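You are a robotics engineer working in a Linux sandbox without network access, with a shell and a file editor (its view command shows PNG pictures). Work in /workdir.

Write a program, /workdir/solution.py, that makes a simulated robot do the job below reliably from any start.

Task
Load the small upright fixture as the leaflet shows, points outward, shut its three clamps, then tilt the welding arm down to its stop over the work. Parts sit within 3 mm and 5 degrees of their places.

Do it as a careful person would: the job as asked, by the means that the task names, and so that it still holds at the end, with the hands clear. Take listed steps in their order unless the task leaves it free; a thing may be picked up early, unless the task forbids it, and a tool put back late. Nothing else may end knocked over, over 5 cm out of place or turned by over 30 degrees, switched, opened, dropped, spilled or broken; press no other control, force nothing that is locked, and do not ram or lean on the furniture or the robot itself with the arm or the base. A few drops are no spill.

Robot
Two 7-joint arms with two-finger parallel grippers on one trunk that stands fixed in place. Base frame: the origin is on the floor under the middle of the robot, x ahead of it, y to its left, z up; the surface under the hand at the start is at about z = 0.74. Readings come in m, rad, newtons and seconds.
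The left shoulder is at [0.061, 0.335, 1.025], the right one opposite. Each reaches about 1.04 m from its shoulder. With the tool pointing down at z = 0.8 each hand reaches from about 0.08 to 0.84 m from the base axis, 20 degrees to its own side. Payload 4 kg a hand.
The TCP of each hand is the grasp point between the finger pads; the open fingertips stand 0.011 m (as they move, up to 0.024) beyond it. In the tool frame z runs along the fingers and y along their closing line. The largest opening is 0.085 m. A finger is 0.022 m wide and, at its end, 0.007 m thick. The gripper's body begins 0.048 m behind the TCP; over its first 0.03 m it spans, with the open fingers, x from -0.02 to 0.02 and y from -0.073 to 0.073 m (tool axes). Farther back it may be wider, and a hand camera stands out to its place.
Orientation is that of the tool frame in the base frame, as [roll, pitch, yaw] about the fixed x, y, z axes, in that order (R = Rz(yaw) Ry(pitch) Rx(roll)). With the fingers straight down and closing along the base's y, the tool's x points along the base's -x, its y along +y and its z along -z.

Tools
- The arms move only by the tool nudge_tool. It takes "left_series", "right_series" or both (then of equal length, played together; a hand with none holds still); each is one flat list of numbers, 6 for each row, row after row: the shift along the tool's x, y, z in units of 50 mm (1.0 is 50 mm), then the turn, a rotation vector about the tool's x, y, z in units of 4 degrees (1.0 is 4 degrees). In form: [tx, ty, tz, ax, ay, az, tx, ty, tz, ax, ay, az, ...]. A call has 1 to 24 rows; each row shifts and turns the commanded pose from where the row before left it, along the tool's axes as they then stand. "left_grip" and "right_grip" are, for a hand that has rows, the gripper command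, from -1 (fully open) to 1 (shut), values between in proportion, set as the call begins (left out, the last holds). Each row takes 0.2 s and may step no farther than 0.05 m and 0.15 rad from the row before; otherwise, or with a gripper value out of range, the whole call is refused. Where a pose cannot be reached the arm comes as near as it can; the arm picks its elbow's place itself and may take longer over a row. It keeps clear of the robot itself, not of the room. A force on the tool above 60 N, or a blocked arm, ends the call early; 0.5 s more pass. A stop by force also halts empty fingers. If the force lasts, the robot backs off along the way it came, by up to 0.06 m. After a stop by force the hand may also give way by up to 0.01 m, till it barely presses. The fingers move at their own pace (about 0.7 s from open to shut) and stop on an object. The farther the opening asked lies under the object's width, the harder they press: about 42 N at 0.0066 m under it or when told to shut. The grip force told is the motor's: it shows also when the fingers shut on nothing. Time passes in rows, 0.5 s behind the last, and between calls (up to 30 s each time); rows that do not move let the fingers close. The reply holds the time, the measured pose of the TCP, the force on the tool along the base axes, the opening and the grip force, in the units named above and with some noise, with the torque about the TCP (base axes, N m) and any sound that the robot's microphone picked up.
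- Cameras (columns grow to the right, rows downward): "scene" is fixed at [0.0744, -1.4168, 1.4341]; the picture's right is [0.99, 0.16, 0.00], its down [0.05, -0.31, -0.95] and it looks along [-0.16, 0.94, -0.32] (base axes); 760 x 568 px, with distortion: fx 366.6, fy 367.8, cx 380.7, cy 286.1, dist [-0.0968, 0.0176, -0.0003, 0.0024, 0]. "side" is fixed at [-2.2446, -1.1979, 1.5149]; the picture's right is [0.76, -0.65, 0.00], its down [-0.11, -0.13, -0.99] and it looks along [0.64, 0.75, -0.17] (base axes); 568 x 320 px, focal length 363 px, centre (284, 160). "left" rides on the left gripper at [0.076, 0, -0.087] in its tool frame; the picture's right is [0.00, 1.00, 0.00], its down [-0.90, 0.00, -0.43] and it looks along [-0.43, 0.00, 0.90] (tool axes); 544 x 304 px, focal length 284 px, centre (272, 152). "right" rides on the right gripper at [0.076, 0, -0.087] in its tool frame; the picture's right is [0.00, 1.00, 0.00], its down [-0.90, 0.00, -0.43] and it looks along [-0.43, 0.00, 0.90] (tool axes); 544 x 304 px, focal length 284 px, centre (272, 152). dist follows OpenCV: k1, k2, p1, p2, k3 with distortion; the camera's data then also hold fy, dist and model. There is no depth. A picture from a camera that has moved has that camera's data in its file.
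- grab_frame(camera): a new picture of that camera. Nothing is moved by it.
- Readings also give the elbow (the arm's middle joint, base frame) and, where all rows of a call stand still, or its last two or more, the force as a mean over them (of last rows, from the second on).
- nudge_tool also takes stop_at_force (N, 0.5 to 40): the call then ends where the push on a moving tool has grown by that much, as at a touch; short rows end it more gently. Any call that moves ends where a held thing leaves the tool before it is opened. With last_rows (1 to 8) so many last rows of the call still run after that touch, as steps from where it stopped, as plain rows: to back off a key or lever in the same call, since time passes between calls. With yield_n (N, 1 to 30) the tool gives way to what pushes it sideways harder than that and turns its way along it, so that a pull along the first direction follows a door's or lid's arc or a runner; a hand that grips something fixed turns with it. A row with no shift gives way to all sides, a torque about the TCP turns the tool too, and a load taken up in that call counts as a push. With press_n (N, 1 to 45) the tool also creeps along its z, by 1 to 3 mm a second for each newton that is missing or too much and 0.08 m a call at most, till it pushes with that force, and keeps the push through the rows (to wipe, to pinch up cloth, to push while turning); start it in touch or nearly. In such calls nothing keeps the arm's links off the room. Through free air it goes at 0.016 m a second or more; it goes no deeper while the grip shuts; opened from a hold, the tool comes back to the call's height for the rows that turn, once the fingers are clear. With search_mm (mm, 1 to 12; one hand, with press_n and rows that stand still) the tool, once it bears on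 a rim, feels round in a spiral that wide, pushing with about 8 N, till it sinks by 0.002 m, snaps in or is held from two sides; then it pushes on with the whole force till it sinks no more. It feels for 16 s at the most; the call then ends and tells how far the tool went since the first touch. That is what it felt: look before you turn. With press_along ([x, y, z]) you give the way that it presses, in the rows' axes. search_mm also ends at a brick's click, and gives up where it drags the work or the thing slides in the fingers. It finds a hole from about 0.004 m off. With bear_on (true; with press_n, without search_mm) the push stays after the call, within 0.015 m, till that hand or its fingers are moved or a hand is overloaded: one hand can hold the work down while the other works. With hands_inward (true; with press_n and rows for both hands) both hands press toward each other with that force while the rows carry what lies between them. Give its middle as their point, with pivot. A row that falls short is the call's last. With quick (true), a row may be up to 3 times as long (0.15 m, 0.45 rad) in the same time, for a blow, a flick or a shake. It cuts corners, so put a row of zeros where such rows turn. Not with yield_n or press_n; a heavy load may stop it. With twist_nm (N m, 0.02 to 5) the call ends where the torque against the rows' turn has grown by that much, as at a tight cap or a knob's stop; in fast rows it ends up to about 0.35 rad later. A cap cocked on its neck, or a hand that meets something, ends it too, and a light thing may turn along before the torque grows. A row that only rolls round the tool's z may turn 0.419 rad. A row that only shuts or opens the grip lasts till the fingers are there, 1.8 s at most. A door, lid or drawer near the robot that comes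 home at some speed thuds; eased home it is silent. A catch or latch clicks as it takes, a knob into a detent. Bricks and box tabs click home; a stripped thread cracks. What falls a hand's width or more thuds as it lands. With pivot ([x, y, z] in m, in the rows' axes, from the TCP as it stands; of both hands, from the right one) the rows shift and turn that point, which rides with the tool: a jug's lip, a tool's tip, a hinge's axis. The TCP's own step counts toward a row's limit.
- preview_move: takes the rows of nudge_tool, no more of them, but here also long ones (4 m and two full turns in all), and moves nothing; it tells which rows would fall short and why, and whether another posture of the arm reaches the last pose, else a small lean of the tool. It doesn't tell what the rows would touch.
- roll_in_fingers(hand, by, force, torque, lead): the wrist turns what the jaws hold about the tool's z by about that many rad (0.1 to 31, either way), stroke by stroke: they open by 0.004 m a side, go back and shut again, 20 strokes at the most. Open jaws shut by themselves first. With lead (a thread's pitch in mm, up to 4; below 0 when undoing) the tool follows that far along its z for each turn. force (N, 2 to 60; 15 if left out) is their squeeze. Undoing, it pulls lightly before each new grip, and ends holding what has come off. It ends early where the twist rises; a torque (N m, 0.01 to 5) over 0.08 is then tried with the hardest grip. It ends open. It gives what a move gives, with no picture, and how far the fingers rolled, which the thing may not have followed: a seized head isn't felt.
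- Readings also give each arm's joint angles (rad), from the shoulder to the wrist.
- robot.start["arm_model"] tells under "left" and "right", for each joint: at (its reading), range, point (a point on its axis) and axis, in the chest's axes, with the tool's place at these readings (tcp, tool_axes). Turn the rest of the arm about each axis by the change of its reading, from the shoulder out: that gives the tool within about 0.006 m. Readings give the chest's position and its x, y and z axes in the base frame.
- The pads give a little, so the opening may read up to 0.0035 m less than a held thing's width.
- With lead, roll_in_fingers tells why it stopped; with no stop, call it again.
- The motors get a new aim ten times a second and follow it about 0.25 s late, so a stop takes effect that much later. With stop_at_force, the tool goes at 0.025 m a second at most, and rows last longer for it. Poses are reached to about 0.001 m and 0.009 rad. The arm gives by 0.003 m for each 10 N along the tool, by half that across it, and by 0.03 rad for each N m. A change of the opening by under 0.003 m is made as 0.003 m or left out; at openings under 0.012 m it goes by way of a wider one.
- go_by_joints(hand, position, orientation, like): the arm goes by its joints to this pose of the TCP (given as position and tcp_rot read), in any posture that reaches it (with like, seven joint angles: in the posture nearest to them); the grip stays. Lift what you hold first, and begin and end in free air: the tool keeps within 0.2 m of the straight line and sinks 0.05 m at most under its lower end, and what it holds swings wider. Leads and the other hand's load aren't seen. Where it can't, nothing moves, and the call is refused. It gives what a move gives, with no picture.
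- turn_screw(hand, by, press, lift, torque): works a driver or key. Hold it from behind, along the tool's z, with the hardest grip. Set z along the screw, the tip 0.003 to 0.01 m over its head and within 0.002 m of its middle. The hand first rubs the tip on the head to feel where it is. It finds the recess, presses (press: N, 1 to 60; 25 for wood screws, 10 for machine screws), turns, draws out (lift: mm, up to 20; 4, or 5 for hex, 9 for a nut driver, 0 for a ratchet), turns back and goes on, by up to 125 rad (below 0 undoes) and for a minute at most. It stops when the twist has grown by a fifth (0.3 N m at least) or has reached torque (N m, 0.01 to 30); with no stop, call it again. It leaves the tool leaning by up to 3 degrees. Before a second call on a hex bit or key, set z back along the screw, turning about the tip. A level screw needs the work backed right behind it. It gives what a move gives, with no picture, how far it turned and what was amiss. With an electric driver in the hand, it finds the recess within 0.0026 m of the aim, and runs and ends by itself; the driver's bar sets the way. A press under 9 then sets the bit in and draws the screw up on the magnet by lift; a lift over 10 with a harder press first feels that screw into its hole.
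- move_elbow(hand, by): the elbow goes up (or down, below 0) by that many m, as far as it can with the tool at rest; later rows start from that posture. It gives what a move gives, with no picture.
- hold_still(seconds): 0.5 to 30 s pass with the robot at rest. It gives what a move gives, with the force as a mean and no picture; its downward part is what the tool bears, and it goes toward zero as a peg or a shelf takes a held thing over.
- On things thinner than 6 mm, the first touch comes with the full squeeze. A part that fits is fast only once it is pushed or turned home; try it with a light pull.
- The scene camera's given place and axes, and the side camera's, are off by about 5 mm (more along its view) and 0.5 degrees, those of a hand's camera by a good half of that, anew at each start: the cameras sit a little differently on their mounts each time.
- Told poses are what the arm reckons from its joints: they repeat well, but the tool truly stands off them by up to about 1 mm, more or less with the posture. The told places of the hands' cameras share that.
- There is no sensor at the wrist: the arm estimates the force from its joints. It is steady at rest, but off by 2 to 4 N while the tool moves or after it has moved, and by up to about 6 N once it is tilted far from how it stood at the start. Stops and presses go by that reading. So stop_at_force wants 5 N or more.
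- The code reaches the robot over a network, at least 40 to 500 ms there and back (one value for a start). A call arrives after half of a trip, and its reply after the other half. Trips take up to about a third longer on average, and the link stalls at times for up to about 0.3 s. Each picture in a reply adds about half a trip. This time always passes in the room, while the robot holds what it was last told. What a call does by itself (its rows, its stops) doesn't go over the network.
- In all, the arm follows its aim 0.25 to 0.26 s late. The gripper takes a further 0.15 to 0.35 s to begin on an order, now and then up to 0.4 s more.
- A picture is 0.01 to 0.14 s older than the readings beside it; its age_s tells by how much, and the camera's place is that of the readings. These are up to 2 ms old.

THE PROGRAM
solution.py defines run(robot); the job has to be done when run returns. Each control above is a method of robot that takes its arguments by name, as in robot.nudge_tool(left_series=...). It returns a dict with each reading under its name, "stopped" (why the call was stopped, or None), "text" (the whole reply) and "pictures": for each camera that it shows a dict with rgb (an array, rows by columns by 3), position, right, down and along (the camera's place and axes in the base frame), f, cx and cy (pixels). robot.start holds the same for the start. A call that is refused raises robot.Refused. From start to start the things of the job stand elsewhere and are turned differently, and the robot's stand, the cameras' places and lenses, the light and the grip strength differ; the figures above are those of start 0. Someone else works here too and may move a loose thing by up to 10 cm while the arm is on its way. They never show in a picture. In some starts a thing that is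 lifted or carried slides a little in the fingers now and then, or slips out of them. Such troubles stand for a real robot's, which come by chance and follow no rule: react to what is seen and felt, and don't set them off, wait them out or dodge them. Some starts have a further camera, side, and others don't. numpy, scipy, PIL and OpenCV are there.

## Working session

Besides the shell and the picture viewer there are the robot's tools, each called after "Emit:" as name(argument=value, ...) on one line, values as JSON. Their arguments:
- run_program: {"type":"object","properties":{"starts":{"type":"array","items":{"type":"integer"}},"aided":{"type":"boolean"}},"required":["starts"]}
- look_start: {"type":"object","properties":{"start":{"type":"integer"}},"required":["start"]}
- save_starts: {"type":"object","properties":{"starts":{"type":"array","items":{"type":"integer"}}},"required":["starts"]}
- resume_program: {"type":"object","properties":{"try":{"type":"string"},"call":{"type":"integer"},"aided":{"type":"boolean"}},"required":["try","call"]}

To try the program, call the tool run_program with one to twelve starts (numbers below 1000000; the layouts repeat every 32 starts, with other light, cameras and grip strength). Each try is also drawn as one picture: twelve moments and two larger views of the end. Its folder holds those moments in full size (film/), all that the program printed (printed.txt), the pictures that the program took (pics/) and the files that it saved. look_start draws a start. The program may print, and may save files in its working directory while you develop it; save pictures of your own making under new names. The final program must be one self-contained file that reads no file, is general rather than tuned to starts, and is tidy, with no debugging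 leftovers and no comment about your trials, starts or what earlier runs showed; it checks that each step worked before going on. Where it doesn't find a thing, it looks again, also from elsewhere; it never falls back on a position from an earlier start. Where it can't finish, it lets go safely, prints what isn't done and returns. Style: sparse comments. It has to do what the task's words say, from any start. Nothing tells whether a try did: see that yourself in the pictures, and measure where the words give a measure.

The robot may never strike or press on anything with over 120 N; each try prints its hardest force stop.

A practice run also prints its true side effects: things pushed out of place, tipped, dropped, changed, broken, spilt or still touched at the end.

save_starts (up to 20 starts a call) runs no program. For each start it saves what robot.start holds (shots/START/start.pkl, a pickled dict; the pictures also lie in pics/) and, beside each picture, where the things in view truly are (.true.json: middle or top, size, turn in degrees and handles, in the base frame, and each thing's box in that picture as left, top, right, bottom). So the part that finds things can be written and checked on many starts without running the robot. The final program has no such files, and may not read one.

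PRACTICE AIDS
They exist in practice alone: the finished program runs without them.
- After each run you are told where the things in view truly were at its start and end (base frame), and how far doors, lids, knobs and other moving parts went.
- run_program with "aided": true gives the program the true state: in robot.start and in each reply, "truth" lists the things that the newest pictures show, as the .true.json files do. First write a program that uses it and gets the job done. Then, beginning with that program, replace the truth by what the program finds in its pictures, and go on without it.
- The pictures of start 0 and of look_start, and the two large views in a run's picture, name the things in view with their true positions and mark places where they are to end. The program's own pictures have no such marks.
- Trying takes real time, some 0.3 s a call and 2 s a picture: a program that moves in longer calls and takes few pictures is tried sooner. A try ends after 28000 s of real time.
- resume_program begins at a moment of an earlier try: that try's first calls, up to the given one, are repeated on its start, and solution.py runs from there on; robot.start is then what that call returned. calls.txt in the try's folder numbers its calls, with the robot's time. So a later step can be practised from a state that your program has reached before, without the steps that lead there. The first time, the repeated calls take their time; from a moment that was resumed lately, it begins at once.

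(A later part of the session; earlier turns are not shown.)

```bash
cd /workdir; cat dev/src/80_job.py dev/src/65_look.py
```

```text
# ---------------------------------------------------------------- the job

class Job(Handler):
    def __init__(self, robot):
        super().__init__(robot)
        self.slots, self.intent, self.lost = fixture_slots(), None, None
        self.checked = self.clamped = False

    def next_transfer(self, slot):
        """The part to be moved for a slot's sake, and its transfer."""
        held = [arm.load for arm in self.arms if arm.load]
        loose = sorted((p for p in self.parts if p.kind is slot.kind and not p.slot),
                       key=lambda p: self.remoteness(p, slot))
        intent, self.intent = self.intent, None
        if held and intent and (plan := self.refitted(intent)) and self.passable(plan):
            return held[0], plan
        if held:
            wishes = [(held[0], slot)] * (held[0].kind is slot.kind) + [(held[0], None)]
        else:
            wishes = [(part, None) for part in self.hemmed_in(slot) if slot.kind is UPRIGHT]
            wishes += [(part, slot) for part in loose]
            wishes += [(other, None) for part in loose for other in self.parts
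                       if other is not part and not other.slot and gaps(other.boxes()[None], part.boxes(), 60)[0] < 50]
        for part, goal in wishes:
            if plan := self.plan(part, goal):
                return part, plan
        self.drop_off()
        for part in loose:
            self.examine(part)
        raise NoWay(f'no way to move the {slot.kind.name} on')

    def fill(self, slot):
        """One step toward having a slot's part in it."""
        part, plan = self.next_transfer(slot)
        log('PUT' if plan.arm.load else 'PICK', slot.name, plan.arm.name, plan.place.name or None, 0, pp(plan.pick @ inv(DOWN)), pp(plan.release))  # DEV
        pose = plan.path[-1] if plan.arm.load else plan.pick
        try:
            if plan.arm.load:
                self.put(plan)
            else:
                self.pick(part, plan)
                self.intent = plan.arm.load and plan
        except Setback as setback:
            self.failures += [(plan.arm, pose)] * (4 if isinstance(setback, NoWay) else 1)
            raise

    @staticmethod
    def remoteness(part, slot):
        return norm(part.middle - slot.pose[:3, 3]) - 10 * part.middle[2]

    def overview(self):
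        """Views of all the parts in the fixture from two sides."""
        self.tag = 'check'  # DEV
        points = np.concatenate([carry(slot.pose, [(-15, 0, 0), 2 * slot.kind.middle - (15, 0, 0)])
                                 for slot in self.slots])
        return [self.look_with_either(points, 330, heading=heading, elevation=42) for heading in (20, -20)]

    def check_loaded(self):
        views, self.checked = self.overview(), True
        for slot in self.slots[:1:-1]:
            self.check_slot(slot, views)

    def check_clamped(self):
        for slot in self.slots[2:]:
            slot.part.pose, slot.play = slot.pose, 4
        views = self.overview()
        with suppress(Lost):
            self.clamped = all(self.sits(slot, views) for slot in self.slots[2:])
        if not self.clamped:
            raise Setback('a tube does not lie against its stop')

    def choose(self, paths, width, lever):
        """The roomiest and easiest of some (cost, path) for the hand at a lever, and the arm for it."""
        obstacles, best = self.obstacles([lever]), (np.inf, None, None)
        for cost, path in paths:
            gap = gaps(dense(path, 10, 5)[:, None] @ hand_boxes(width), obstacles, 15).min()
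            for arm in self.arms_in_use if gap > 3 else ():
                total = cost + 6 / gap + 0.5 * arm.parked + self.misgiving(arm, path[0])
                if total < best[0]:
                    best = min(best, (total + self.least_strain(arm, path), arm, path), key=lambda option: option[0])
        if best[1] is None:
            raise NoWay(f'the {lever.name} is out of reach')
        self.failures.append((best[1], best[2][0]))
        return best[1:]

    def shut(self, lever):
        """Pushes a clamp's grip round with the closed fingertips until it has snapped over and bears on its stop."""
        def tool(tips, lean, yaw):
            return shift(*tips) @ turn(y=-lean) @ turn(z=yaw) @ DOWN @ shift(z=-tip(0))

        angles, paths = np.arange(-10, 112, 10), []
        for lean in (0, 12, 24):
            if lever is self.clamps[2]:
                arc = [carry(lever.pose(a), (42, -15, 0)) for a in angles[1:]]
                paths += [(lean / 20, [tool(p, lean, yaw) for p in [arc[0] + (18, 0, 0), *arc, arc[-1] - (2, 0, 4)]])
                          for yaw in (90, -90)]
            else:
                arc = [carry(lever.pose(a), (46, -20, 0)) - (0, 0, 10) for a in angles]
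                way = -np.sign(lever.hinge[1, 3])
                paths += [(abs(lean - 12) / 40 + abs(share - 0.7) + flip / 300,
                           [tool(p, lean, flip + way * share * (a + 10)) for p, a in zip(arc, angles)])
                          for share in (0.7, 0.45) for flip in (0, 180)]
        arm, path = self.choose([(cost, [backed(path[0], 45), *path]) for cost, path in paths], 0, lever)
        self.travel(arm, path)
        self.tag = 'before ' + lever.name  # DEV
        self.snap(arm)
        arm.grip(0)
        arm.go(path[1:2], step=5, touch=10)
        if not arm.move(path[2:-3], step=4, touch=25):
            arm.move(path[-3:], step=2, touch=10)
        reached = min(range(len(path)), key=lambda k: apart(path[k], arm.tool)[0])
        lever.angle = min(lever.travel, 10 * reached)
        back = path[max(1, min(reached - 1, len(path) - 5))]
        arm.go([back, backed(back, 45)], step=8, touch=20)
        lever.angle = self.lever_angle(arm, lever)
        lever.home = lever.angle > lever.travel - 10

    def tilt(self, lever):
        """Leads the welding arm by its handle down to its stop."""
        def tool(angle, lean, share, yaw):
            return shift(*lever.grip(angle)) @ turn(y=-lean - share * angle) @ turn(z=yaw) @ DOWN @ shift(z=-8)

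        angles = [lever.angle, *np.arange(lever.angle + 4, 48, 4), max(48, lever.angle), 58]
        paths = [(abs(share - 0.5) + abs(lean - 10) / 60 + yaw / 300, [tool(a, lean, share, yaw) for a in angles])
                 for lean in (-10, 0, 10, 22, 35) for share in (0.7, 0.5, 0.3) for yaw in (0, 180)]
        arm, path = self.choose([(cost, [backed(path[0], 55), *path]) for cost, path in paths], 50, lever)
        self.travel(arm, path)
        arm.grip(50)
        self.tag = 'before ' + lever.name  # DEV
        self.snap(arm)
        arm.go(path[1:2], step=5, touch=10)
        arm.grip(0)
        gripped = 19 < arm.width < 30
        borne = gripped and (arm.move(path[2:-1], step=5, touch=20) or arm.move(path[-1:], step=2, touch=11))
        borne = borne and arm.width > 21
        x, y, _ = carry(inv(lever.hinge), carry(arm.tool, (0, 0, 8)))
        lever.angle = felt = math.degrees(math.atan2(y, x))
        arm.grip(50)
        arm.go([backed(arm.tool, 55)], step=8, touch=20)
        lever.angle = self.lever_angle(arm, lever)
        log('felt', felt)  # DEV
        lever.home = bool(borne) and felt > lever.travel - 2 and lever.angle > lever.travel - 4

    def to_do(self):
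        """The steps that remain, in the leaflet's order."""
        steps = [(f'find the {self.lost.kind.name}', self.search)] if self.lost else []
        steps += [(f'load the {slot.name}', partial(self.fill, slot)) for slot in self.slots if not slot.part]
        steps += [('check the loaded parts', self.check_loaded)] * (not self.checked)
        steps += [(f'shut the {lever.name}', partial(self.shut, lever)) for lever in self.clamps if not lever.home]
        steps += [('check the clamped parts', self.check_clamped)] * (not self.clamped)
        return steps + [('tilt the welding arm', partial(self.tilt, self.welder))] * (not self.welder.home)

    def forget(self, part):
        """Lets go of a part that has been moved or has fallen; till it is found the hands keep above it."""
        for arm in self.arms:
            if not arm.parked and arm.width < part.kind.width + 8:
                arm.grip(part.kind.width + 14)
        self.draw_back()
        self.parts.remove(part)
        if part.slot:
            part.slot.part = None
        self.lost, self.floor = part, FLOOR + np.ptp(part.kind.points[:, 2])

    def search(self):
        seats = [slot for slot in self.slots if slot.kind is self.lost.kind and not slot.part]
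        self.find_again(self.lost, [self.lost.pose, *(slot.pose for slot in seats)])
        self.lost, self.floor, found = None, FLOOR, self.parts[-1]
        for slot in seats:
            if found.kind is not FOOT and slot.holds(found.pose):
                slot.take(found)

    def work(self):
        views = self.find_fixture()
        self.find_parts(views)
        self.map_bench(views)
        tries = Counter()
        while self.to_do():
            name, step = self.to_do()[0]
            tries[name] += 1
            if tries[name] > (40 if name.startswith(('load', 'find')) else 4):
                return
            try:
                step()
            except Lost as lost:
                print(f'{name}: {lost}')
                log('SETBACK', lost)  # DEV
                self.forget(lost.part)
            except SETBACKS as setback:
                print(f'{name}: {setback}')
                log('SETBACK', setback, __import__('traceback').format_exc() * (not isinstance(setback, Setback)))  # DEV
                tries[name] += 3 * name.startswith(('load', 'find'))
                self.draw_back()

    def leave(self):
        """Sets down what is still held and takes both hands out of the way."""
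        for arm in sorted(self.arms_in_use, key=lambda arm: arm.parked):
            for _ in range(3):
                with suppress(*SETBACKS):
                    if arm.load and (plan := self.plan(arm.load, None)):
                        self.put(plan)
            with suppress(*SETBACKS):
                self.drop_off()
            with suppress(*SETBACKS):
                self.draw_back()
                self.park(arm)


def run(robot):
    job = Job(robot)
    try:
        job.work()
    except (Missing, *SETBACKS) as trouble:
        print(trouble)
        log('GIVING UP', trouble)  # DEV
    except Exception:  # DEV
        save_shots(robot)  # DEV
        raise  # DEV
    job.leave()
    left = [name for name, _ in job.to_do()]
    print(f"Not done: {', '.join(left)}." if left else 'The fixture is loaded and clamped, the welding arm is down.')
    save_shots(robot)  # DEV
    def look(self, arm, points, distance, heading=0., like=None, then=(), but=None, elevation=68):
        """A picture of some points from about a distance and a heading, or with the hand turned about as in 'like';
        if possible in a posture that can go on through the poses in 'then'."""
        points = np.atleast_2d(points)
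        middle, blockers, obstacles = points.mean(0), self.blockers(but), self.obstacles()
        wanted = [] if like is None else [(like @ arm.mount)[:3, :3]]
        wanted += [(turn(z=heading + a) @ turn(y=e - 65) @ DOWN @ arm.mount)[:3, :3]
                   for a in range(0, 360, 30) for e in (elevation, elevation - 17, elevation + 17)]
        options = []
        for axes, far in itertools.product(wanted, (1, 1.25, 0.85, 1.6, 2)):
            camera = frame(axes, middle) @ turn(x=-7) @ shift(z=-distance * far)
            seen = carry(inv(camera), points)
            framed = (np.abs(seen[:, :2] / seen[:, 2:] - (0, -0.12)) < (0.85, 0.38)).all(1)
            seen = framed & ~hidden(points, camera[:3, 3], blockers)
            cost = apart(frame(axes), frame(wanted[0]))[1] / 90 + 2 * abs(far - 1) + 5 * (1 - seen.mean())
            options.append((cost, camera @ inv(arm.mount)))
        options.sort(key=lambda option: option[0])
        tools = (tool for _, tool in options if gaps((tool @ hand_boxes(round(OPEN)))[None], obstacles, 25)[0] >= 24
                 and self.postures(arm, [tool], planning=True))
        for tool in itertools.islice(tools, 3):
            try:
                self.travel(arm, [tool], then)
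            except Setback:
                self.draw_back()
                continue
            if arm.width < OPEN - 3:
                arm.grip(OPEN)
            return self.snap(arm)
        raise NoWay('no place to look from')

    def look_with_either(self, points, distance, **options):
        """The same with the working hand or, if that cannot get there, with the other."""
        *others, last = sorted(self.arms_in_use, key=lambda arm: arm.parked)
        for arm in others:
            with suppress(NoWay):
                return self.look(arm, points, distance, **options)
        return self.look(last, points, distance, **options)

    def find_fixture(self):
        """Ties both arms and their cameras to the fixture; returns the views that were taken for it."""
        views = [View(arm, self.robot.start['pictures'][arm.name]) for arm in self.arms]
        pose, score = spot_fixture(views, self.clamps)
        for yaw, arm in itertools.product((0, 30, -30), self.arms):
            if score > 0.65:
                break
            arm.move([arm.base @ shift(*arm.told[:2, 3], 1230) @ turn(z=yaw) @ DOWN])
            views.append(self.snap(arm))
            pose, score = spot_fixture(views, self.clamps)
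        if score < 0.45:
            raise Missing('the fixture was not found')
        for arm in self.arms:
            arm.base = arm.mean_base = inv(pose) @ arm.base
        for arm in self.arms[::-1]:
            for k, (x, y, heading) in enumerate(((0, 60, 15), (60, 150, 75), (0, 0, 0), (0, 40, 40))):
                if not arm.calibrated:
                    with suppress(NoWay):
                        views.append(self.look(arm, (x, arm.side * y, 30), 440, -arm.side * heading))
                    if k:
                        self.calibrate(arm, [view for view in views if view.arm is arm])
        self.arms_in_use = [arm for arm in self.arms if arm.calibrated]
        if not self.arms_in_use:
            raise Missing('the fixture could not be made out')
        return [view for view in views if view.arm.calibrated]

    def map_bench(self, views):
        """Marks where the bench is bare, but for the parts, and what else stands on it."""
        odd = []
        for view in views:
            known = self.open_pixels(view) & ~view.cover([carry(b, CORNERS) for p in self.parts for b in p.boxes()], 3)
            odd.append(np.where(np.abs(view.warm - view.arm.wood - 0.07) > 0.33, 1., -1.) * known)
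        self.free = self.hull(views, odd, 0) < -0.5
        for part in self.parts:
            offsets = carry(inv(part.pose), BENCH_GRID.level(part.middle[2])) - part.kind.middle
            self.free |= (np.abs(offsets) < np.ptp(part.kind.points, axis=0) / 2 + 25).all(2)
        self.free &= on_bench(BENCH_GRID.points)
        tops = ((self.hull(views, odd, 18) > 0.4) & on_bench(BENCH_GRID.points)).astype(np.uint8)
        boxes = [BEYOND]
        for outline in cv2.findContours(cv2.morphologyEx(tops, cv2.MORPH_OPEN, np.ones((6, 6))), cv2.RETR_EXTERNAL,
                                        cv2.CHAIN_APPROX_SIMPLE)[0]:
            columns, rows = outline[:, 0].T
            centre, (a, b), yaw = cv2.minAreaRect(BENCH_GRID.points[rows, columns].astype(np.float32))
            boxes.append(shift(*centre) @ turn(z=yaw) @ box(-a / 2 - 2, a / 2 + 2, -b / 2 - 2, b / 2 + 2, 0, 25))
        self.clutter = np.array(boxes)
        log('clutter', [(b[:2, 3].round(), norm(b[:3, :2], axis=0).round()) for b in boxes[1:]])  # DEV

    def missing(self):
        return [kind for kind, count in NEEDED.items() if sum(part.kind is kind for part in self.parts) < count]

    def adopt(self, parts):
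        for part in parts:
            taken = np.concatenate([LEAFLETS, *(other.boxes() for other in self.parts)])
            if part.kind in self.missing() and gaps(part.boxes()[None], taken, 1)[0] > -4:
                self.parts.append(part)
                self.clutter = self.clutter[gaps(self.clutter, part.boxes(), 1) > -4]
                log('part', part.kind.name, pp(part.pose), log_truth(self, part))  # DEV

    def survey(self, views, stops, distance=400, elevation=68, within=np.inf):
        """Looks at some stops (x, y, heading) on the bench, and adds to the views, until all the parts have turned up
        within some distance of a stop."""
        self.tag = 'survey'  # DEV
        for x, y, heading in stops:
            if self.missing():
                with suppress(NoWay):
                    views.append(self.look_with_either((x, y, 0), distance, heading=heading, elevation=elevation))
                    for some in (views, views[-1:])[len(views) < 2:]:
                        found = self.find_lying(some, self.missing())
                        self.adopt(part for part in found if norm(part.middle[:2] - (x, y)) < within)

    def find_parts(self, views):
        self.adopt(self.find_lying(views, self.missing()))
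        self.survey(views, ROUND)
        for some in [views, *([view] for view in views)]:
            self.adopt(self.find_lying(some, self.missing(), 0.85))
        if self.missing():
            raise Missing(f'the {self.missing()[0].name} was not found')

    def find_again(self, lost, seats):
        """Looks for a part, first round where it was last and at some seats that it may have dropped into."""
        x, y, _ = lost.middle
        side = math.copysign(1, -y)
        rounds = (([(x, y, 0), (x, y, 70 * side)], 400, 68), ([(x, y, 30), (x, y, -30)], 320, 48),
                  ([(x + 80, y, 110 * side), (x, y, -70 * side)], 340, 60))
        views = []
        for stops, distance, elevation in rounds:
            self.survey(views, stops, distance, elevation, 220)
            for part in self.find_astray(views[-3:], lost, seats) if views and self.missing() else ():
                self.adopt([part])
                try:
                    self.examine(part)
                except Setback:
                    self.parts = [other for other in self.parts if other is not part]
        try:
            self.find_parts(views)
        except Missing:  # it may lie where it has pushed another away
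            self.parts = [part for part in self.parts if part.slot or part.middle[2] > 15]
            self.find_parts(views)

    def locate(self, part, views, reach, tilt=0.3, shade=0.3, glimpse=False, least=0.5):
        """Finds a part anew within reach of where it is thought to be; unless it is a glimpse, whichever way round.
        Tells how well the views bear it out."""
        kind, middle = part.kind, part.middle
        lying = not glimpse and not part.slot and middle[2] < 20
        metal = [self.metal(view) for view in views] if lying else None

        def silhouette(fit):
            return max(0, self.outline_match(kind, fit.pose, views, metal) - 0.85) if lying else 0

        def merit(fit):
            loyalty = (2 + 8 * part.examined) * (apart(fit.pose, part.pose)[1] < 30)
            distance = norm(carry(fit.pose, kind.middle) - middle)
            return fit.evidence + 250 * silhouette(fit) + loyalty - 3 * distance / reach

        ways = [part.pose] if glimpse else ways_of(kind, part.pose)
        poses = np.concatenate([nearby(Part(kind, way), reach) for way in ways])
        borne, whole = sum(view.within(self.open_pixels(view, part)).scan(kind.edges, inv(view.pose) @ poses)
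                           for view in views)
        spread = (reach / 4, reach / 4, tilt, tilt, tilt, reach / 4)
        fits = [self.fit_part(part, pose, views, spread, (4, 2.5, 1.5), shade)
                for pose in [part.pose, *leaders(poses, borne - whole / 2, kind.points, 10)]]
        fit = max(fits, key=merit)
        log('locate', kind.name, change(part.pose, fit.pose), round(fit.support, 2), round(fit.weight), [round(f.evidence) for f in fits], round(silhouette(fit), 2), end=' ')  # DEV
        part.pose = fit.pose
        log(pp(part.pose), log_truth(self, part))  # DEV
        sureness = fit.support + silhouette(fit)
        if fit.evidence < -3 if glimpse else sureness < least:
            raise Lost(part)
        return sureness

    def inspect(self, arm, part, like, then):
        """Takes a good look at a loose part before the hand closes in on it."""
        self.tag = 'inspect ' + part.kind.name  # DEV
        view = self.look(arm, part.outline(), part.viewing_distance(), like=like, then=then, but=part)
        before = part.pose
        doubtful = self.locate(part, [view], 12, least=0.42) < 0.6
        if (doubtful or part.mitre_down or apart(before, part.pose)[1] > 30) and not part.examined:
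            self.examine(part, view)

    def examine(self, part, *views):
        """Takes a close look at a part from two sides, without assuming that it lies level."""
        self.tag = 'examine ' + part.kind.name  # DEV
        look = partial(self.look_with_either, part.outline(), part.viewing_distance(), but=part, elevation=45)
        along = math.degrees(math.atan2(part.pose[1, 2], part.pose[0, 2]))
        headings = (along + 20, along + 200) if part.mitre_down else (25, -25)
        self.locate(part, [*views, *(look(heading=heading) for heading in headings)], 8, tilt=2, shade=0.7)
        part.examined = True

    def check_hold(self, arm):
        """Measures how the load sits in the fingers."""
        arm.mind_load()
        self.tag = 'hold ' + arm.load.kind.name  # DEV
        before = arm.hold  # DEV
        arm.hold, arm.down = self.fit_hold(arm, self.snap(arm)), -arm.tool[2, :3]
        arm.load.pose = arm.tool @ arm.hold
        log('hold', (carry(arm.hold @ inv(before), PADS) - PADS), change(before, arm.hold)[3:], log_truth(self, arm.load))  # DEV
        arm.mind_load()

    @staticmethod
    def fit_hold(arm, view):
        """A load can slide downward between the pads and turn about their closing line."""
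        kind, to_camera = arm.load.kind, inv(arm.mount @ arm.lens)

        def fitted(hold):
            sighting = Sighting(view, kind.edges, lambda x: to_camera @ about(PADS, twist(x)) @ hold, kind.shades, 0.7)
            x = align([sighting], (1.5, 0.3, 1.5, 0.3, 1.5, 0.3), (4, 3, 2, 1.5))
            return Match(about(PADS, twist(x)) @ hold, [sighting])

        def merit(fit):
            slide = carry(fit.pose @ inv(arm.hold), PADS) - PADS
            sunk, pivot = max(0, *downs @ slide), apart(arm.hold, fit.pose)[1]
            return fit.evidence - sunk / 5 - (slide @ slide - sunk ** 2) / 3 - pivot / 3 + 2 * (fit is fits[0])

        downs = unit(np.array([arm.down, -arm.tool[2, :3], arm.down - arm.tool[2, :3]]) * (1, 0, 1))
        slides = np.array([down * slide + np.cross(down, (0, side, 0))
                           for down in downs for slide in np.arange(-3, 31, 1.5) for side in (-3.6, -1.8, 0, 1.8, 3.6)])
        pivots = np.arange(-24, 25, 2)
        turned = [about(PADS, turn(y=a)) @ arm.hold for a in pivots]
        holds = (np.array([shift(*slide) for slide in slides])[:, None] @ turned).reshape(-1, 4, 4)
        odds = np.add.outer(norm(slides, axis=1), 2 * np.abs(pivots)).ravel() / 200
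        borne, whole = view.scan(kind.edges, to_camera @ holds)
        fits = [fitted(hold) for hold in [arm.hold, *leaders(holds, borne / (whole + 2) - odds, kind.points, 10, 3)]]
        log('   fits', [(round(merit(f)), round(f.support, 1)) for f in fits])  # DEV
        return max(fits, key=merit).pose

    def lever_angle(self, arm, lever):
        """Looks where a lever's coloured grip stands."""
        self.tag = 'after ' + lever.name  # DEV
        angles = np.arange(-15, lever.travel + 16)
        points = np.array([carry(lever.pose(a), [(lever.radius + r, 0, 0) for r in range(-9, 10, 3)]) for a in angles])
        view = self.look(arm, points[15:-15:8, 3], 170 + lever.radius, like=arm.tool, but=lever)
        pixels = view.project(carry(inv(view.pose), points)).astype(np.float32)
        shown = cv2.remap(view.colour(lever.colour).astype(np.float32), pixels, None, cv2.INTER_LINEAR).mean(1)
        shown *= np.abs(angles - angles[shown.argmax()]) < 700 / lever.radius
        log('lever', lever.name, round(shown.max(), 2), np.average(angles, weights=shown + 1e-9).round(1), lever_now(self))  # DEV
        if shown.max() < 0.3:
            raise Setback(f'the {lever.name} is not to be seen')
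        return float(np.average(angles, weights=shown).clip(0, lever.travel))
```

```bash
cd /workdir; cat dev/sub.py; cat dev/src/50_plan.py dev/src/60_watch.py
```

```text
def sub(f,a,b,n=1):
    f='/workdir/dev/src/'+f if '/' not in f else f
    s=open(f).read(); assert s.count(a)>=1,(f,a); assert n==0 or s.count(a)==n,(f,a,s.count(a)); open(f,'w').write(s.replace(a,b))
# ---------------------------------------------------------------- getting about

RING = [(150, -240), (-10, -240), (-130, -210), (-130, -90), (-130, 90), (-130, 210), (-10, 240), (150, 240)]
FLOOR = 34
Route = namedtuple('Route', 'cost strain poses')


def polar(points):
    """Points on the bench as complex numbers round the fixture, with angle 0 in front of it."""
    return 40 - points[..., 0] + 1j * points[..., 1]


def roundabout(a, b):
    """About how far it is between points on the bench, going round the front of the fixture."""
    a, b = polar(a), polar(b)
    return np.hypot(abs(a) - abs(b), (abs(a) + abs(b)) / 2 * (np.angle(a) - np.angle(b)))


class Lattice:
    """Stations between two tool poses: where a point of the tool is, its spin about an axis, its share of the tilt."""

    def __init__(self, start, goal, point, axis):
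        self.point, self.axis, self.axes = point, np.array(axis, float), Rotation.from_matrix(start[:3, :3])
        whole = Rotation.from_matrix(goal[:3, :3]) * self.axes.inv()
        *vector, scalar = whole.as_quat(canonical=True)
        spin = 2 * np.degrees(np.arctan2(self.axis @ vector, scalar))
        self.tilt = (whole * Rotation.from_rotvec(-spin * self.axis, degrees=True)).as_rotvec(degrees=True)
        self.turns = [(spin, 1)] + [(spin - 360 * np.sign(spin), 1)] * bool(abs(spin) > 40)
        a, self.goal = tuple(carry(start, point)), tuple(carry(goal, point))
        self.start, self.lean = (*a, 0, 0), norm(self.tilt)
        self.places = {a[:2], self.goal[:2], *RING, (-90, 190), (-90, -190)}
        self.places |= {(min(x, p[0]), p[1]) for p in (a, self.goal) for x in (-85, -105, -130, -170)}
        low, high = sorted((a[2], self.goal[2]))
        steps = low + np.array((20, 60, 115, 190, 280, 390))
        self.levels = {low, high, *(z for z in steps if abs(z - high) > 12 and z < 520)}

    def next_to(self, here):
        points = [(*p, here[2]) for p in self.places] + [(*here[:2], z) for z in self.levels] + [self.goal]
        return {point + turned for point in points for turned in [here[3:]] + self.turns * (not here[4])} - {here}

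    def length(self, a, b):
        return math.hypot(math.dist(a[:3], b[:3]), 2 * (b[3] - a[3]), 2 * self.lean * (b[4] - a[4]))

    def left(self, here):
        return self.length(here, self.goal + (here[3:] if here[4] else self.turns[0]))

    def sketch(self, turned):
        """A rough route round the front of the fixture."""
        a, b = (np.angle(polar(np.array(p))) for p in (self.start, self.goal))
        ring = [p for p in RING if min(a, b) + 0.2 < np.angle(polar(np.array(p))) < max(a, b) - 0.2]
        height = max(self.start[2], self.goal[2])
        points = [self.start[:3], *((*p, height) for p in ring[::1 if a < b else -1]), self.goal]
        stations = np.c_[points, np.linspace((0, 0), turned, len(points))]
        return [pose for a, b in zip(stations, stations[1:]) for pose in self.poses(a, b, 999, 45)[1:]]

    def poses(self, a, b, step, angle):
        count = max(math.dist(a[:3], b[:3]) / step, math.hypot(b[3] - a[3], self.lean * (b[4] - a[4])) / angle)
        x = np.linspace(a, b, 2 + int(count))
        axes = (Rotation.from_rotvec(x[:, 4:] * self.tilt, degrees=True)
                * Rotation.from_rotvec(x[:, 3:4] * self.axis, degrees=True) * self.axes).as_matrix()
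        poses = np.tile(np.eye(4), (len(x), 1, 1))
        poses[:, :3, :3], poses[:, :3, 3] = axes, x[:, :3] - axes @ self.point
        return poses


class Cell:
    """The two arms and what is in their way. One arm works at a time, the other waits at its side."""

    def __init__(self, robot):
        readings = dict(robot.start)
        self.robot = robot
        self.arms = [Arm(robot, name, readings) for name in ('right', 'left')]
        self.clamps, self.welder = clamp_levers(), welding_arm()
        self.parts, self.clutter, self.floor = [], np.array([BEYOND]), FLOOR
        self.random = np.random.default_rng(0)

    def other(self, arm):
        return self.arms[arm is self.arms[0]]

    def things(self, but=()):
        held = [arm.load for arm in self.arms]
        movable = [t for t in (*self.clamps, self.welder, *self.parts) if t not in but and t not in held]
        return np.concatenate([FIXTURE] + [thing.boxes() for thing in movable])

    def obstacles(self, but=()):
        return np.concatenate([self.things(but), LEAFLETS, self.clutter, [BENCH]])

    def surroundings(self, arm, planning=False, but=()):
        """The obstacles, the stand and, unless it is yet to make way, the other arm."""
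        boxes, other = [self.obstacles(but), arm.base @ STAND], self.other(arm)
        if other.parked or not planning:
            tools, links = other.links(other.joints[None])
            boxes += [links[0], tools[0] @ other.boxes()]
        return np.concatenate(boxes)

    @staticmethod
    def strain(arm, q, poses, obstacles):
        """How awkward dense poses are to follow from each posture in q (infinite if impossible), and the last ones."""
        paths, miss = arm.chain.follow(q, inv(arm.base) @ poses)
        margin = arm.chain.margin(paths).min(1)
        bend, flex = paths[..., 3].min(1), np.abs(paths[..., 5]).min(1)
        jerk = np.abs(np.diff(paths, axis=1, prepend=q[:, None])).max((1, 2))
        cost = 6 * np.maximum(0, 0.35 - margin) + 4 * np.maximum(0, 0.6 - bend) + 2 * np.maximum(0, 0.3 - flex)
        cost[(miss > 0.004) | (margin < 0.05) | (bend < 0.3) | (jerk > 0.6)] = np.inf
        able = np.flatnonzero(np.isfinite(cost))
        if len(able):
            links = arm.links(paths[able, ::-2].reshape(-1, 7))[1].reshape(len(able), -1, 2, 4, 4)
            gap, droop = gaps(links, obstacles, 50), unit(links[:, :, 1, :3, 2])[..., 2].max(1)
            cost[able] += np.where(gap < 10, np.inf, (50 - gap) / 40 + np.maximum(0, droop - 0.3))
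        return cost, paths[:, -1]

    @staticmethod
    def in_reach(arm, poses, spare=0):
        span = arm.chain.span(inv(arm.base) @ poses)
        return (254 + spare / 3 < span.min() and span.max() < 728 - spare / 3
                and gaps(poses[:, None] @ hand_boxes(40), arm.base @ TRUNK, 20).min() >= 11 + spare)

    def postures(self, arm, path, planning=False):
        """Postures from which the arm can follow a path, the best first, with their costs."""
        poses = dense(path, 45, 10)
        q = arm.chain.postures(inv(arm.base) @ poses[0]) if self.in_reach(arm, poses) else ()
        if not len(q):
            return []
        cost = self.strain(arm, q, poses, self.surroundings(arm, planning))[0] + 0.08 * np.abs(q - arm.joints).sum(1)
        cost += 0.6 * (np.abs(q[:, [0, 2]]) > 1.8).any(1) + 0.2 * np.abs(q[:, 2])
        return [(cost[k], q[k]) for k in np.argsort(cost) if np.isfinite(cost[k])]

    def route(self, arm, q, start, path, part=None, hold=None, planning=False):
        """The best way from a pose, held in one of the postures q, to a path that the arm can then follow.
        A part is carried low, over the bare bench and away from its brink, in case it should fall."""
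        obstacles, things = self.surroundings(arm, planning, [part]), self.obstacles([part])[:-1]
        loaded = part is not None
        if loaded:
            boxes = np.concatenate([hand_boxes(round(part.kind.width)), hold @ part.kind.boxes])
            lattice = Lattice(start, path[0], carry(hold, part.kind.middle), (0, 0, 1))
        else:
            boxes, lattice = arm.boxes(), Lattice(start, path[0], np.zeros(3), start[:3, 2])
        ends = np.array([start, path[0]])
        least, spare = min(4, gaps(ends[:, None] @ boxes, obstacles, 9).min() - 1), 5 * self.in_reach(arm, ends, 5)

        def blocked(poses):
            return (not self.in_reach(arm, poses, spare)
                    or gaps(poses[:, None] @ boxes, obstacles, least + 1).min() < least)

        @lru_cache(None)
        def barred(station):
            return blocked(lattice.poses(station, station, 1, 1)[1:])

        def hazard(a, b):
            if blocked(lattice.poses(a, b, 45, 10)[1:]):
                return np.inf
            poses = lattice.poses(a, b, 10, 3)
            swept = poses[:, None] @ boxes
            gap, low = gaps(swept, obstacles, 22), lowest(swept)
            rate = 10 * (1 - gap / 22) ** 2 + np.maximum(0, self.floor - low) / 3 * (a[:2] != b[:2])
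            if loaded:
                middles = poses @ (*lattice.point, 1)
                under = gaps(rod(middles[:, :3], middles[:, :3] * (1, 1, 0), 25), things, 20)
                rate += low / 60 + (20 - under.clip(0)) / 10 + (60 - brink(middles)).clip(0, 100) / 15
                if dangles(part.kind, hold):
                    rate += 6 * (low > 41) + 2 * (under < 8) + (100 - brink(middles)).clip(0, 100) / 40
            return np.inf if gap.min() < least else rate.mean()

        @lru_cache(None)
        def outlook(station):
            return lattice.left(station) * (2 + loaded * (0.6 + (station[2] + lattice.goal[2]) / 120)) / 400

        def entry(guess, cost, way, q, strain, stage):
            total = cost + guess + strain.min() + greed * outlook(way[-1])
            return total, next(order), guess, cost, way, q, strain, stage

        order, reached, checks, greed = itertools.count(), set(), 0, 1
        heap = [entry(0, 0, [lattice.start], q, np.zeros(len(q)), 'reached')]
        while heap:
            if checks > 450 * greed:
                greed += 1
                heap = sorted(entry(*item[2:]) for item in heap if item[4][-1] not in reached or item[-1] == 'done')
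                continue
            total, _, _, cost, way, q, strain, stage = heapq.heappop(heap)
            here, steps = way[-1], []
            if stage == 'done':
                legs = [lattice.poses(a, b, 9999, 20)[1:] for a, b in zip(way, way[1:])]
                log('   searched', checks)  # DEV
                return Route(total, strain.min(), [start, *np.concatenate(legs)])
            if here in reached or greed > 5 and here[:3] != lattice.goal or stage == 'guessed' and barred(here):
                continue
            if stage == 'guessed':
                checks += 1
                cost += lattice.length(*way[-2:]) * (1 + hazard(*way[-2:])) / 400 + 0.05
                if np.isfinite(cost):
                    more, q = self.strain(arm, q, lattice.poses(*way[-2:], 45, 10)[1:], obstacles)
                    steps, checks = [(q, np.maximum(strain, more), 'reached')], checks + 8
            elif here[:3] == lattice.goal and here[4]:
                reached.add(here)
                ahead, q = self.strain(arm, q, dense(path, 45, 10), obstacles)
                cost, steps = cost + strain.min() / 2, [(q, ahead, 'done')]
            else:
                reached.add(here)
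                for there in lattice.next_to(here) - reached:
                    guess = lattice.length(here, there) * (1 + loaded * (here[2] + there[2]) / 150) / 400
                    heapq.heappush(heap, entry(guess, cost, way + [there], q, strain, 'guessed'))
            for q, strain, stage in steps:
                able = np.isfinite(strain)
                if able.any():
                    heapq.heappush(heap, entry(0, cost, way, q[able], strain[able], stage))
        return None

    def drive(self, arm, poses):
        """Follows some poses, feeling its way wherever they run close to something.
        The grip on a dangling load is checked once that has been raised, lest it be dragged along."""
        obstacles, near = (self.obstacles()[:-1], 10) if arm.load is None else (self.obstacles(), 14)
        legs = [(b, gaps(dense([a, b], 10, 3)[:, None] @ arm.boxes(), obstacles, 15).min() < near,
                 arm.dangling and b[2, 3] > a[2, 3] + 1) for a, b in zip(poses, poses[1:]) if max(apart(a, b)) > 0.1]
        for (tight, _), group in itertools.groupby(legs, key=lambda leg: leg[1:]):
            path = [leg[0] for leg in group]
            if tight:
                arm.go(path, step=10, touch=16)
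            else:
                arm.go(path, step=32 if arm.load is None else 6 if arm.dangling else 20)

    def travel(self, arm, path, then=()):
        """Brings an empty hand to the start of a path, in a posture that can follow it and, if possible, go on."""
        self.park(self.other(arm))
        self.arrive(arm, [*path, *then] if then and self.postures(arm, [*path, *then]) else path)

    def arrive(self, arm, path):
        for _ in range(6):
            postures = self.postures(arm, path)
            route = postures and self.route(arm, arm.joints[None], arm.tool, path)
            log('   route', route and (round(route.cost, 2), round(route.strain, 2), len(route.poses)), postures and round(postures[0][0], 2))  # DEV
            awkward = postures and (not route or route.strain > postures[0][0] + 1)
            if awkward and (swing := self.swing_over(arm, path, postures)):
                way_out, stops, way_in = swing
                self.drive(arm, way_out)
                if all(arm.swing(stop) for stop in stops):
                    return self.drive(arm, way_in)
            elif route:
                return self.drive(arm, route.poses)
            else:
                break
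        raise NoWay('no way to the next pose')

    def exits(self, arm, q, pose, obstacles, boxes):
        """Ways for the hand's boxes from a pose, held in posture q, out into free air, with their last postures."""
        least = min(4, gaps((pose @ boxes)[None], obstacles, 9)[0] - 1)
        margin = min(0.05, arm.chain.margin(q) - 0.02)
        links = min(10, gaps(arm.links(q[None])[1], obstacles, 15)[0] - 3)
        heap, seen, found = [(0, 0, 0, [pose], q)], set(), []
        while heap and len(seen) < 900:
            _, _, cost, way, q = heapq.heappop(heap)
            here = way[-1]
            if gaps((here @ boxes)[None], obstacles, 30)[0] >= 29 and all(apart(here, end)[0] > 70 for end in found):
                found.append(here)
                yield straightened(way), q
            steps = [shift(*d) for d in (*np.eye(3) * 25, *np.eye(3)[:2] * -25, here[:3, 2] * -25)]
            if here[2, 2] > -0.97:
                steps.append(about(here[:3, 3], turn(*10 * unit(np.cross(here[:3, 2], (0, 0, -1))))))
            for step in steps:
                poses = dense([here, step @ here], 7, 2.6)[1:]
                key = (*(poses[-1, :3, 3] / 15).round(), round(20 * poses[-1, 2, 2]))
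                gap = gaps(poses[:, None] @ boxes, obstacles, 30) if key not in seen else None
                if gap is None or gap.min() < least or not self.in_reach(arm, poses[-1:]):
                    continue
                seen.add(key)
                path, miss = arm.chain.follow(q[None], inv(arm.base) @ poses[1::2])
                end = path[:, -1]
                if (miss[0] < 0.004 and arm.chain.margin(end)[0] > margin
< truncated lines 271-287 >
...obstacles):
        """Stops along a free way in joint space: two random trees grow toward each other, then corners are cut."""
        def line(a, b, step):
            return np.linspace(a, b, 2 + int((np.abs(b - a) * (1, 1, 1, 1, 1, 1, 0.4)).max() / step))

        def clearance(q):
            tools, links = arm.links(q)
            ahead = 100 + (inv(arm.base) @ tools)[:, 0, 3]
            refused = np.min([np.full(len(q), 45.), *(60 * norm(q - bad, axis=1) for bad in arm.refused)], 0)
            hand = gaps(tools[:, None] @ arm.boxes(), obstacles, 45)
            return np.min([hand, gaps(links, obstacles, 20) + 20, ahead, refused], 0)

        ends = np.array([start, goal])
        at_ends = np.maximum(clearance(ends) - 6, (-99, 10))

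        def free(a, b):
            for q in (line(a, b, 0.3), line(a, b, 0.04)):
                needed = (at_ends + 30 * norm(q[:, None] - ends, axis=2)).min(1).clip(None, 35)
                if (clearance(q) < needed).any():
                    return False
            return True

        def split(a, b):
            points = arm.links(np.linspace(a, b, 7))[0][:, :3, 3]
            bow = norm(points - np.linspace(points[0], points[-1], 7), axis=1).max()
            return [b] if bow < 35 and len(line(a, b, 0.9)) < 3 else split(a, (a + b) / 2) + split((a + b) / 2, b)

        trees, stops = [[[start]], [[goal]]], [start, goal] if free(start, goal) else None
        for attempt in range(160 if stops is None and free(goal, goal) else 0):
            grown, other = trees[attempt % 2], trees[1 - attempt % 2]
            aim = start + self.random.random() * (goal - start) + self.random.normal(0, 0.25 + attempt / 200, 7)
            aim = np.clip(aim, arm.chain.range[:, 0] + 0.15, arm.chain.range[:, 1] - 0.15)
            branch = min(grown, key=lambda b: norm(b[-1] - aim))
            q = branch[-1] + (aim - branch[-1]) * min(1, 1.2 / norm(aim - branch[-1]))
            if free(branch[-1], q):
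                grown.append(branch + [q])
                facing = min(other, key=lambda b: norm(b[-1] - q))
                if free(q, facing[-1]):
                    stops = (grown[-1] + facing[::-1])[::1 - 2 * (attempt % 2)]
                    break
        if stops is None:
            return None
        path = [start]
        while len(stops) > 1:
            stops = stops[next(k for k in range(len(stops) - 1, 0, -1) if k == 1 or free(stops[0], stops[k])):]
            path += split(path[-1], stops[0])
        return path[1:]

    def draw_back(self):
        """Takes an empty hand away from whatever it may be touching."""
        for arm in self.arms:
            if not arm.parked and not arm.load and gaps((arm.tool @ arm.boxes())[None], self.obstacles(), 20)[0] < 19:
                arm.move([backed(arm.tool, CLEAR)], step=4, touch=10)

    def park(self, arm):
        if not arm.parked:
            self.arrive(arm, [arm.base @ shift(230, arm.side * 680, 1200) @ turn(z=arm.side * 35) @ DOWN])
            arm.parked = True
# ---------------------------------------------------------------- finding things

BENCH_GRID = Grid(-260, 460, -380, 500, 2)
ROUND = [(-90, -90, 0), (-90, 110, 0), (110, -150, 90), (110, 260, -70), (150, -60, 150), (260, 280, 0),
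         (150, 120, -140), (-90, 0, 80), (-90, 0, -80), (280, -150, 60), (-60, 300, 0), (-60, -220, 0)]


class Watch(Cell):
    """Keeps the model of the cell in step with what the hand cameras show."""

    def __init__(self, robot):
        super().__init__(robot)
        self.free, self.arms_in_use = None, []

    def snap(self, arm):
        arm.rest()
        view = View(arm, arm.call('grab_frame', camera=arm.name)['pictures'][arm.name])
        keep_shot(self, view)  # DEV
        if arm.calibrated:
            self.register(view)
        return view

    def blockers(self, but=None):
        loads = [arm.load.boxes() for arm in self.arms if arm.load not in (None, but)]
        return np.concatenate([self.things([but]), LEAFLETS, *loads])

    def calibrate(self, arm, views):
        """Fits the fixture's place and the camera's seat on the gripper to views of the fixture and the fingers."""
        def fixture(x, k):
            return inv(twist(x) @ arm.mean_base @ views[k].told @ twist(x[12 + 6 * k:]) @ twist(x[6:]))

        fingers = [Sighting(view.within(np.ones_like(view.usable)), PAD_EDGES, lambda x: inv(arm.mount @ twist(x[6:])))
                   for view in views]
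        sightings = fingers + [Sighting(view, FIXTURE_EDGES, lambda x, k=k: fixture(x, k), self.blockers())
                               for k, view in enumerate(views)]
        spread = np.r_[15, 15, 1.5, 0.08, 0.08, 3, 3, 3, 5, 0.4, 0.4, 0.4,
                       (0.3, 0.3, 0.3, 0.05, 0.05, 0.05) * len(views)]
        seats = []
        for seat in itertools.product((0, -4, 4), (0, -4, 4), (0, -6, 6, -12, 12)):
            x = align(fingers[:1], spread[:12], (6, 4, 2.5, 1.5), np.r_[np.zeros(6), seat, 0, 0, 0])
            seats.append((fingers[0].support, np.pad(x, (0, 6 * len(views)))))
        quality, x = 0, max(seats, key=lambda item: item[0])[1]
        for attempt in range(10):
            guess = x + bool(attempt) * self.random.normal(0, np.minimum(spread, 5)) * (np.arange(len(x)) < 6)
            guess = align(sightings, spread, (12, 9, 7, 6, 5, 4, 3, 2, 1.5, 1.5), guess)
            if support(sightings) > quality:
                quality, x = support(sightings), guess
            if quality > 0.82 or quality > 0.72 and attempt > 2:
                break
        log('calibrate', arm.name, attempt, round(quality, 2), x[:6], x[6:12], [(s.count, round(s.support, 2)) for s in sightings])  # DEV
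        if quality > 0.6:
            arm.base = arm.mean_base = twist(x) @ arm.mean_base
            arm.lens, arm.calibrated = twist(x[6:]), True
            for k, view in enumerate(views):
                view.nudge = x[12 + 6 * k:][:6]
            arm.wood = np.median([self.wood_colour(view) for view in views])
            if not self.other(arm).calibrated:
                self.other(arm).base = self.other(arm).mean_base = arm.base

    def register(self, view):
        """Takes up the arm's small error in its present posture from the fixture's edges."""
        arm = view.arm
        sighting = Sighting(view, FIXTURE_EDGES, lambda x: inv(arm.mean_base @ view.told @ twist(x) @ arm.lens),
                            self.blockers())
        x = align([sighting], (0.8, 0.8, 0.8, 0.12, 0.12, 0.12), (3, 2, 1.5))
        log('register', x, sighting.count, round(sighting.support, 2))  # DEV
        if sighting.count > 40 and sighting.support > 0.35:
            view.nudge = x
        arm.base = arm.mean_base @ view.told @ twist(view.nudge) @ inv(view.told)

    def open_pixels(self, view, but=None):
        """The pixels in which neither the hand nor the fixture or a part in it stands."""
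        fixed = [t.boxes() for t in (*self.clamps, self.welder, *self.parts)
                 if t is not but and getattr(t, 'slot', True)]
        return view.usable & ~view.cover([carry(b, CORNERS) for b in np.concatenate([FIXTURE, *fixed])], 2)

    def wood_colour(self, view):
        middle = (np.abs(view.ground()[..., :2] - (20, 20)) < (180, 300)).all(2)
        return np.percentile(view.warm[middle & self.open_pixels(view)], 60)

    def metal(self, view):
        """1 where a picture shows bare metal, -1 where it shows the bench, 0 where it cannot tell."""
        telling = self.open_pixels(view) & (brink(view.ground()) > 0)
        return ((view.arm.wood - 0.25 - view.warm) / 0.1).clip(-1, 1) * telling

    @staticmethod
    def outline_match(kind, pose, views, metal):
        """How well a lying part's top shows as metal with bench around it, 1 at best; its sides mirror the bench."""
        solids = [carry(pose, solid) for solid in kind.solids]
        top = solids[0][solids[0][:, 2] > solids[0][:, 2].max() - 1]
        inside = np.concatenate([e[view.cover([top])] for view, e in zip(views, metal)])
        around = np.concatenate([e[view.cover(solids, 4) & ~view.cover(solids, 1)] for view, e in zip(views, metal)])
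        return (inside.sum() / max(np.count_nonzero(inside), 30) - around.sum() / max(np.count_nonzero(around), 30)) / 2

    def fit_part(self, part, pose, views, spread, reaches, shade=0.3):
        """Refines a part's pose; spread is along and about the world's axes at the part's middle."""
        middle = carry(pose, part.kind.middle)

        def moved(x):
            return about(middle, twist(x)) @ pose

        def place(view, x):
            return inv(view.pose) @ moved(x)

        blockers = np.concatenate([inv(pose) @ self.blockers(part), part.kind.shades])
        sightings = [Sighting(view, part.kind.edges, partial(place, view), blockers, shade) for view in views]
        x = align(sightings, spread, reaches)
        return Match(moved(x), sightings)

    @staticmethod
    def hull(views, metal, height):
        """A map of the bench at some height: 1 where the views show metal, -1 where they show the bench."""
        layers = np.array([view.flatten(e, BENCH_GRID, height) for view, e in zip(views, metal)])
        return (layers.sum(0) / np.maximum((np.abs(layers) > 0.05).sum(0), 1)).astype(np.float32)

    def footprints(self, views, metal, kind, count=6):
        """The best places for a rectangle of metal, as large as a lying part, with bench around it."""
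        length, width, height = np.ptp(carry(kind.rests[0], kind.solids[0]), axis=0).round().astype(int)
        hull, length = self.hull(views, metal, height), length - 12 * (kind is UPRIGHT)
        cell, size, found = BENCH_GRID.cell, 580, []
        for yaw in range(0, 90 if length == width else 180, 4):
            warp = cv2.getRotationMatrix2D((hull.shape[1] / 2, hull.shape[0] / 2), -yaw, 1)
            warp[:, 2] += size / 2 - np.array(hull.shape[::-1]) / 2
            turned = cv2.warpAffine(hull, warp, (size, size))

            def total(image, margin):
                window = ((width + margin) // cell | 1, (length + margin) // cell | 1)
                return cv2.boxFilter(image, -1, window, normalize=False)

            known = (np.abs(turned) > 0.05).astype(np.float32)
            area = length * width / cell ** 2
            inside = total(turned, -3) / np.maximum(total(known, -3), 0.5 * area)
            ring = np.maximum(total(known, 14) - total(known, 2), (length + width) * 1.5)
            around = (total(turned, 14) - total(turned, 2)) / ring
            score = (inside - around) / 2
            for i, j in np.argwhere((score > 0.62) & (score == cv2.dilate(score, np.ones((9, 9))))):
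                column, row = cv2.invertAffineTransform(warp) @ (j, i, 1)
                found.append((score[i, j], BENCH_GRID.origin + cell * np.array([row, column]), yaw))
        best = []
        for score, place, yaw in sorted(found, key=lambda item: -item[0]):
            if len(best) < count and on_bench(place) and all(norm(place - pose[:2, 3]) > 30 for pose in best):
                best.append(shift(*place) @ turn(z=yaw))
        return best

    def find_lying(self, views, kinds, least=1.1):
        """Parts of these kinds that the views show lying on the bench with some least sureness, the surest first."""
        metal, found = [self.metal(view) for view in views], []
        for kind in kinds:
            probe = Part(kind, np.eye(4))
            for place in self.footprints(views, metal, kind):
                poses = [place @ rest for rest in kind.rests]
                fits = [self.fit_part(probe, pose, views, (8, 8, 0.3, 0.2, 0.2, 5), (6, 4, 2.5, 1.5)) for pose in poses]
                rated = [(self.outline_match(kind, fit.pose, views, metal) + 0.3 * fit.support, fit) for fit in fits]
                sureness, fit = max(rated, key=lambda item: item[0])
                log('   cand', kind.name, pp(fit.pose), [(round(r[0] - 0.3 * r[1].support, 2), round(r[1].support, 2)) for r in rated], round(fit.weight))  # DEV
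                if sureness > least and fit.support > 0.35 and fit.weight > 9:
                    found.append((sureness, Part(kind, fit.pose)))
        return [part for _, part in sorted(found, key=lambda item: -item[0])]

    def unexplained(self, view):
        """The pixels that neither the hand nor an edge of anything known takes up."""
        to_camera, known = inv(view.pose), self.blockers()
        marks = np.zeros(view.size[::-1], np.uint8)
        for edges, pose in [(FIXTURE_EDGES, np.eye(4)), *((part.kind.edges, part.pose) for part in self.parts)]:
            points, ways, _ = view.edge_samples(edges, to_camera @ pose, inv(pose) @ known)
            ends = [view.project(carry(to_camera @ pose, points + k * ways)).round().astype(int) for k in (-5, 5)]
            for a, b in zip(*ends):
                cv2.line(marks, a, b, 1, 4)
        busy = [FITTINGS, *(thing.boxes() for thing in (*self.clamps, self.welder))]
        return (marks == 0) & view.usable & ~view.cover([carry(b, CORNERS) for b in np.concatenate(busy)], 1)

    def find_astray(self, views, lost, seats):
        """A lost part by its edges: near some seats, standing on the bench, lying on the base plate or propped up."""
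        kind, probe = lost.kind, Part(lost.kind, lost.pose)
        places = Grid(-130, 130, -130, 130, 4).level(0).reshape(-1, 3) + lost.middle * (1, 1, 0)
        overhang = np.ptp(kind.points, axis=0).max() / 2
        on_plate = places[(np.abs(places - (8, 0, 0)) < np.add((48, 170, 1), overhang)).all(1)]
        groups = [nearby(Part(kind, seat), 12) for seat in seats]
        groups.append(strewn(shift(z=5) @ kind.rests[0], on_plate, range(0, 90 if kind is FOOT else 180, 5)))
        groups += [strewn(np.eye(4), places, range(0, 360, 18))] * (kind is UPRIGHT)
        others = [carry(part.pose, solid) for part in self.parts for solid in part.kind.solids]
        metal = [self.metal(view) * ~view.cover(others, 2) for view in views]
        groups += [propped(kind, place) for place in self.footprints(views, metal, kind, 2)]
        views, fits = [view.within(self.unexplained(view)) for view in views], []
        for poses in groups:
            poses = poses[gaps(poses[:, None] @ kind.boxes, FIXTURE, 0) > -3.5] if len(poses) else poses
            if not len(poses):
                continue
            borne, whole = sum(view.scan(kind.edges, inv(view.pose) @ poses) for view in views)
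            for pose in leaders(poses, borne - whole / 2, kind.points, 3, 10):
                fits += [self.fit_part(probe, way, views, (4, 4, 2, 3, 3, 4), (4, 2.5, 1.5), 0.7)
                         for way in ways_of(kind, pose)]
        best = heapq.nlargest(1, fits, key=lambda fit: fit.evidence)
        log('   astray', [(pp(fit.pose), round(fit.support, 2)) for fit in best], sorted(round(f.evidence) for f in fits)[::-1][:12])  # DEV
        return [Part(kind, fit.pose) for fit in best if fit.evidence > 3]
```

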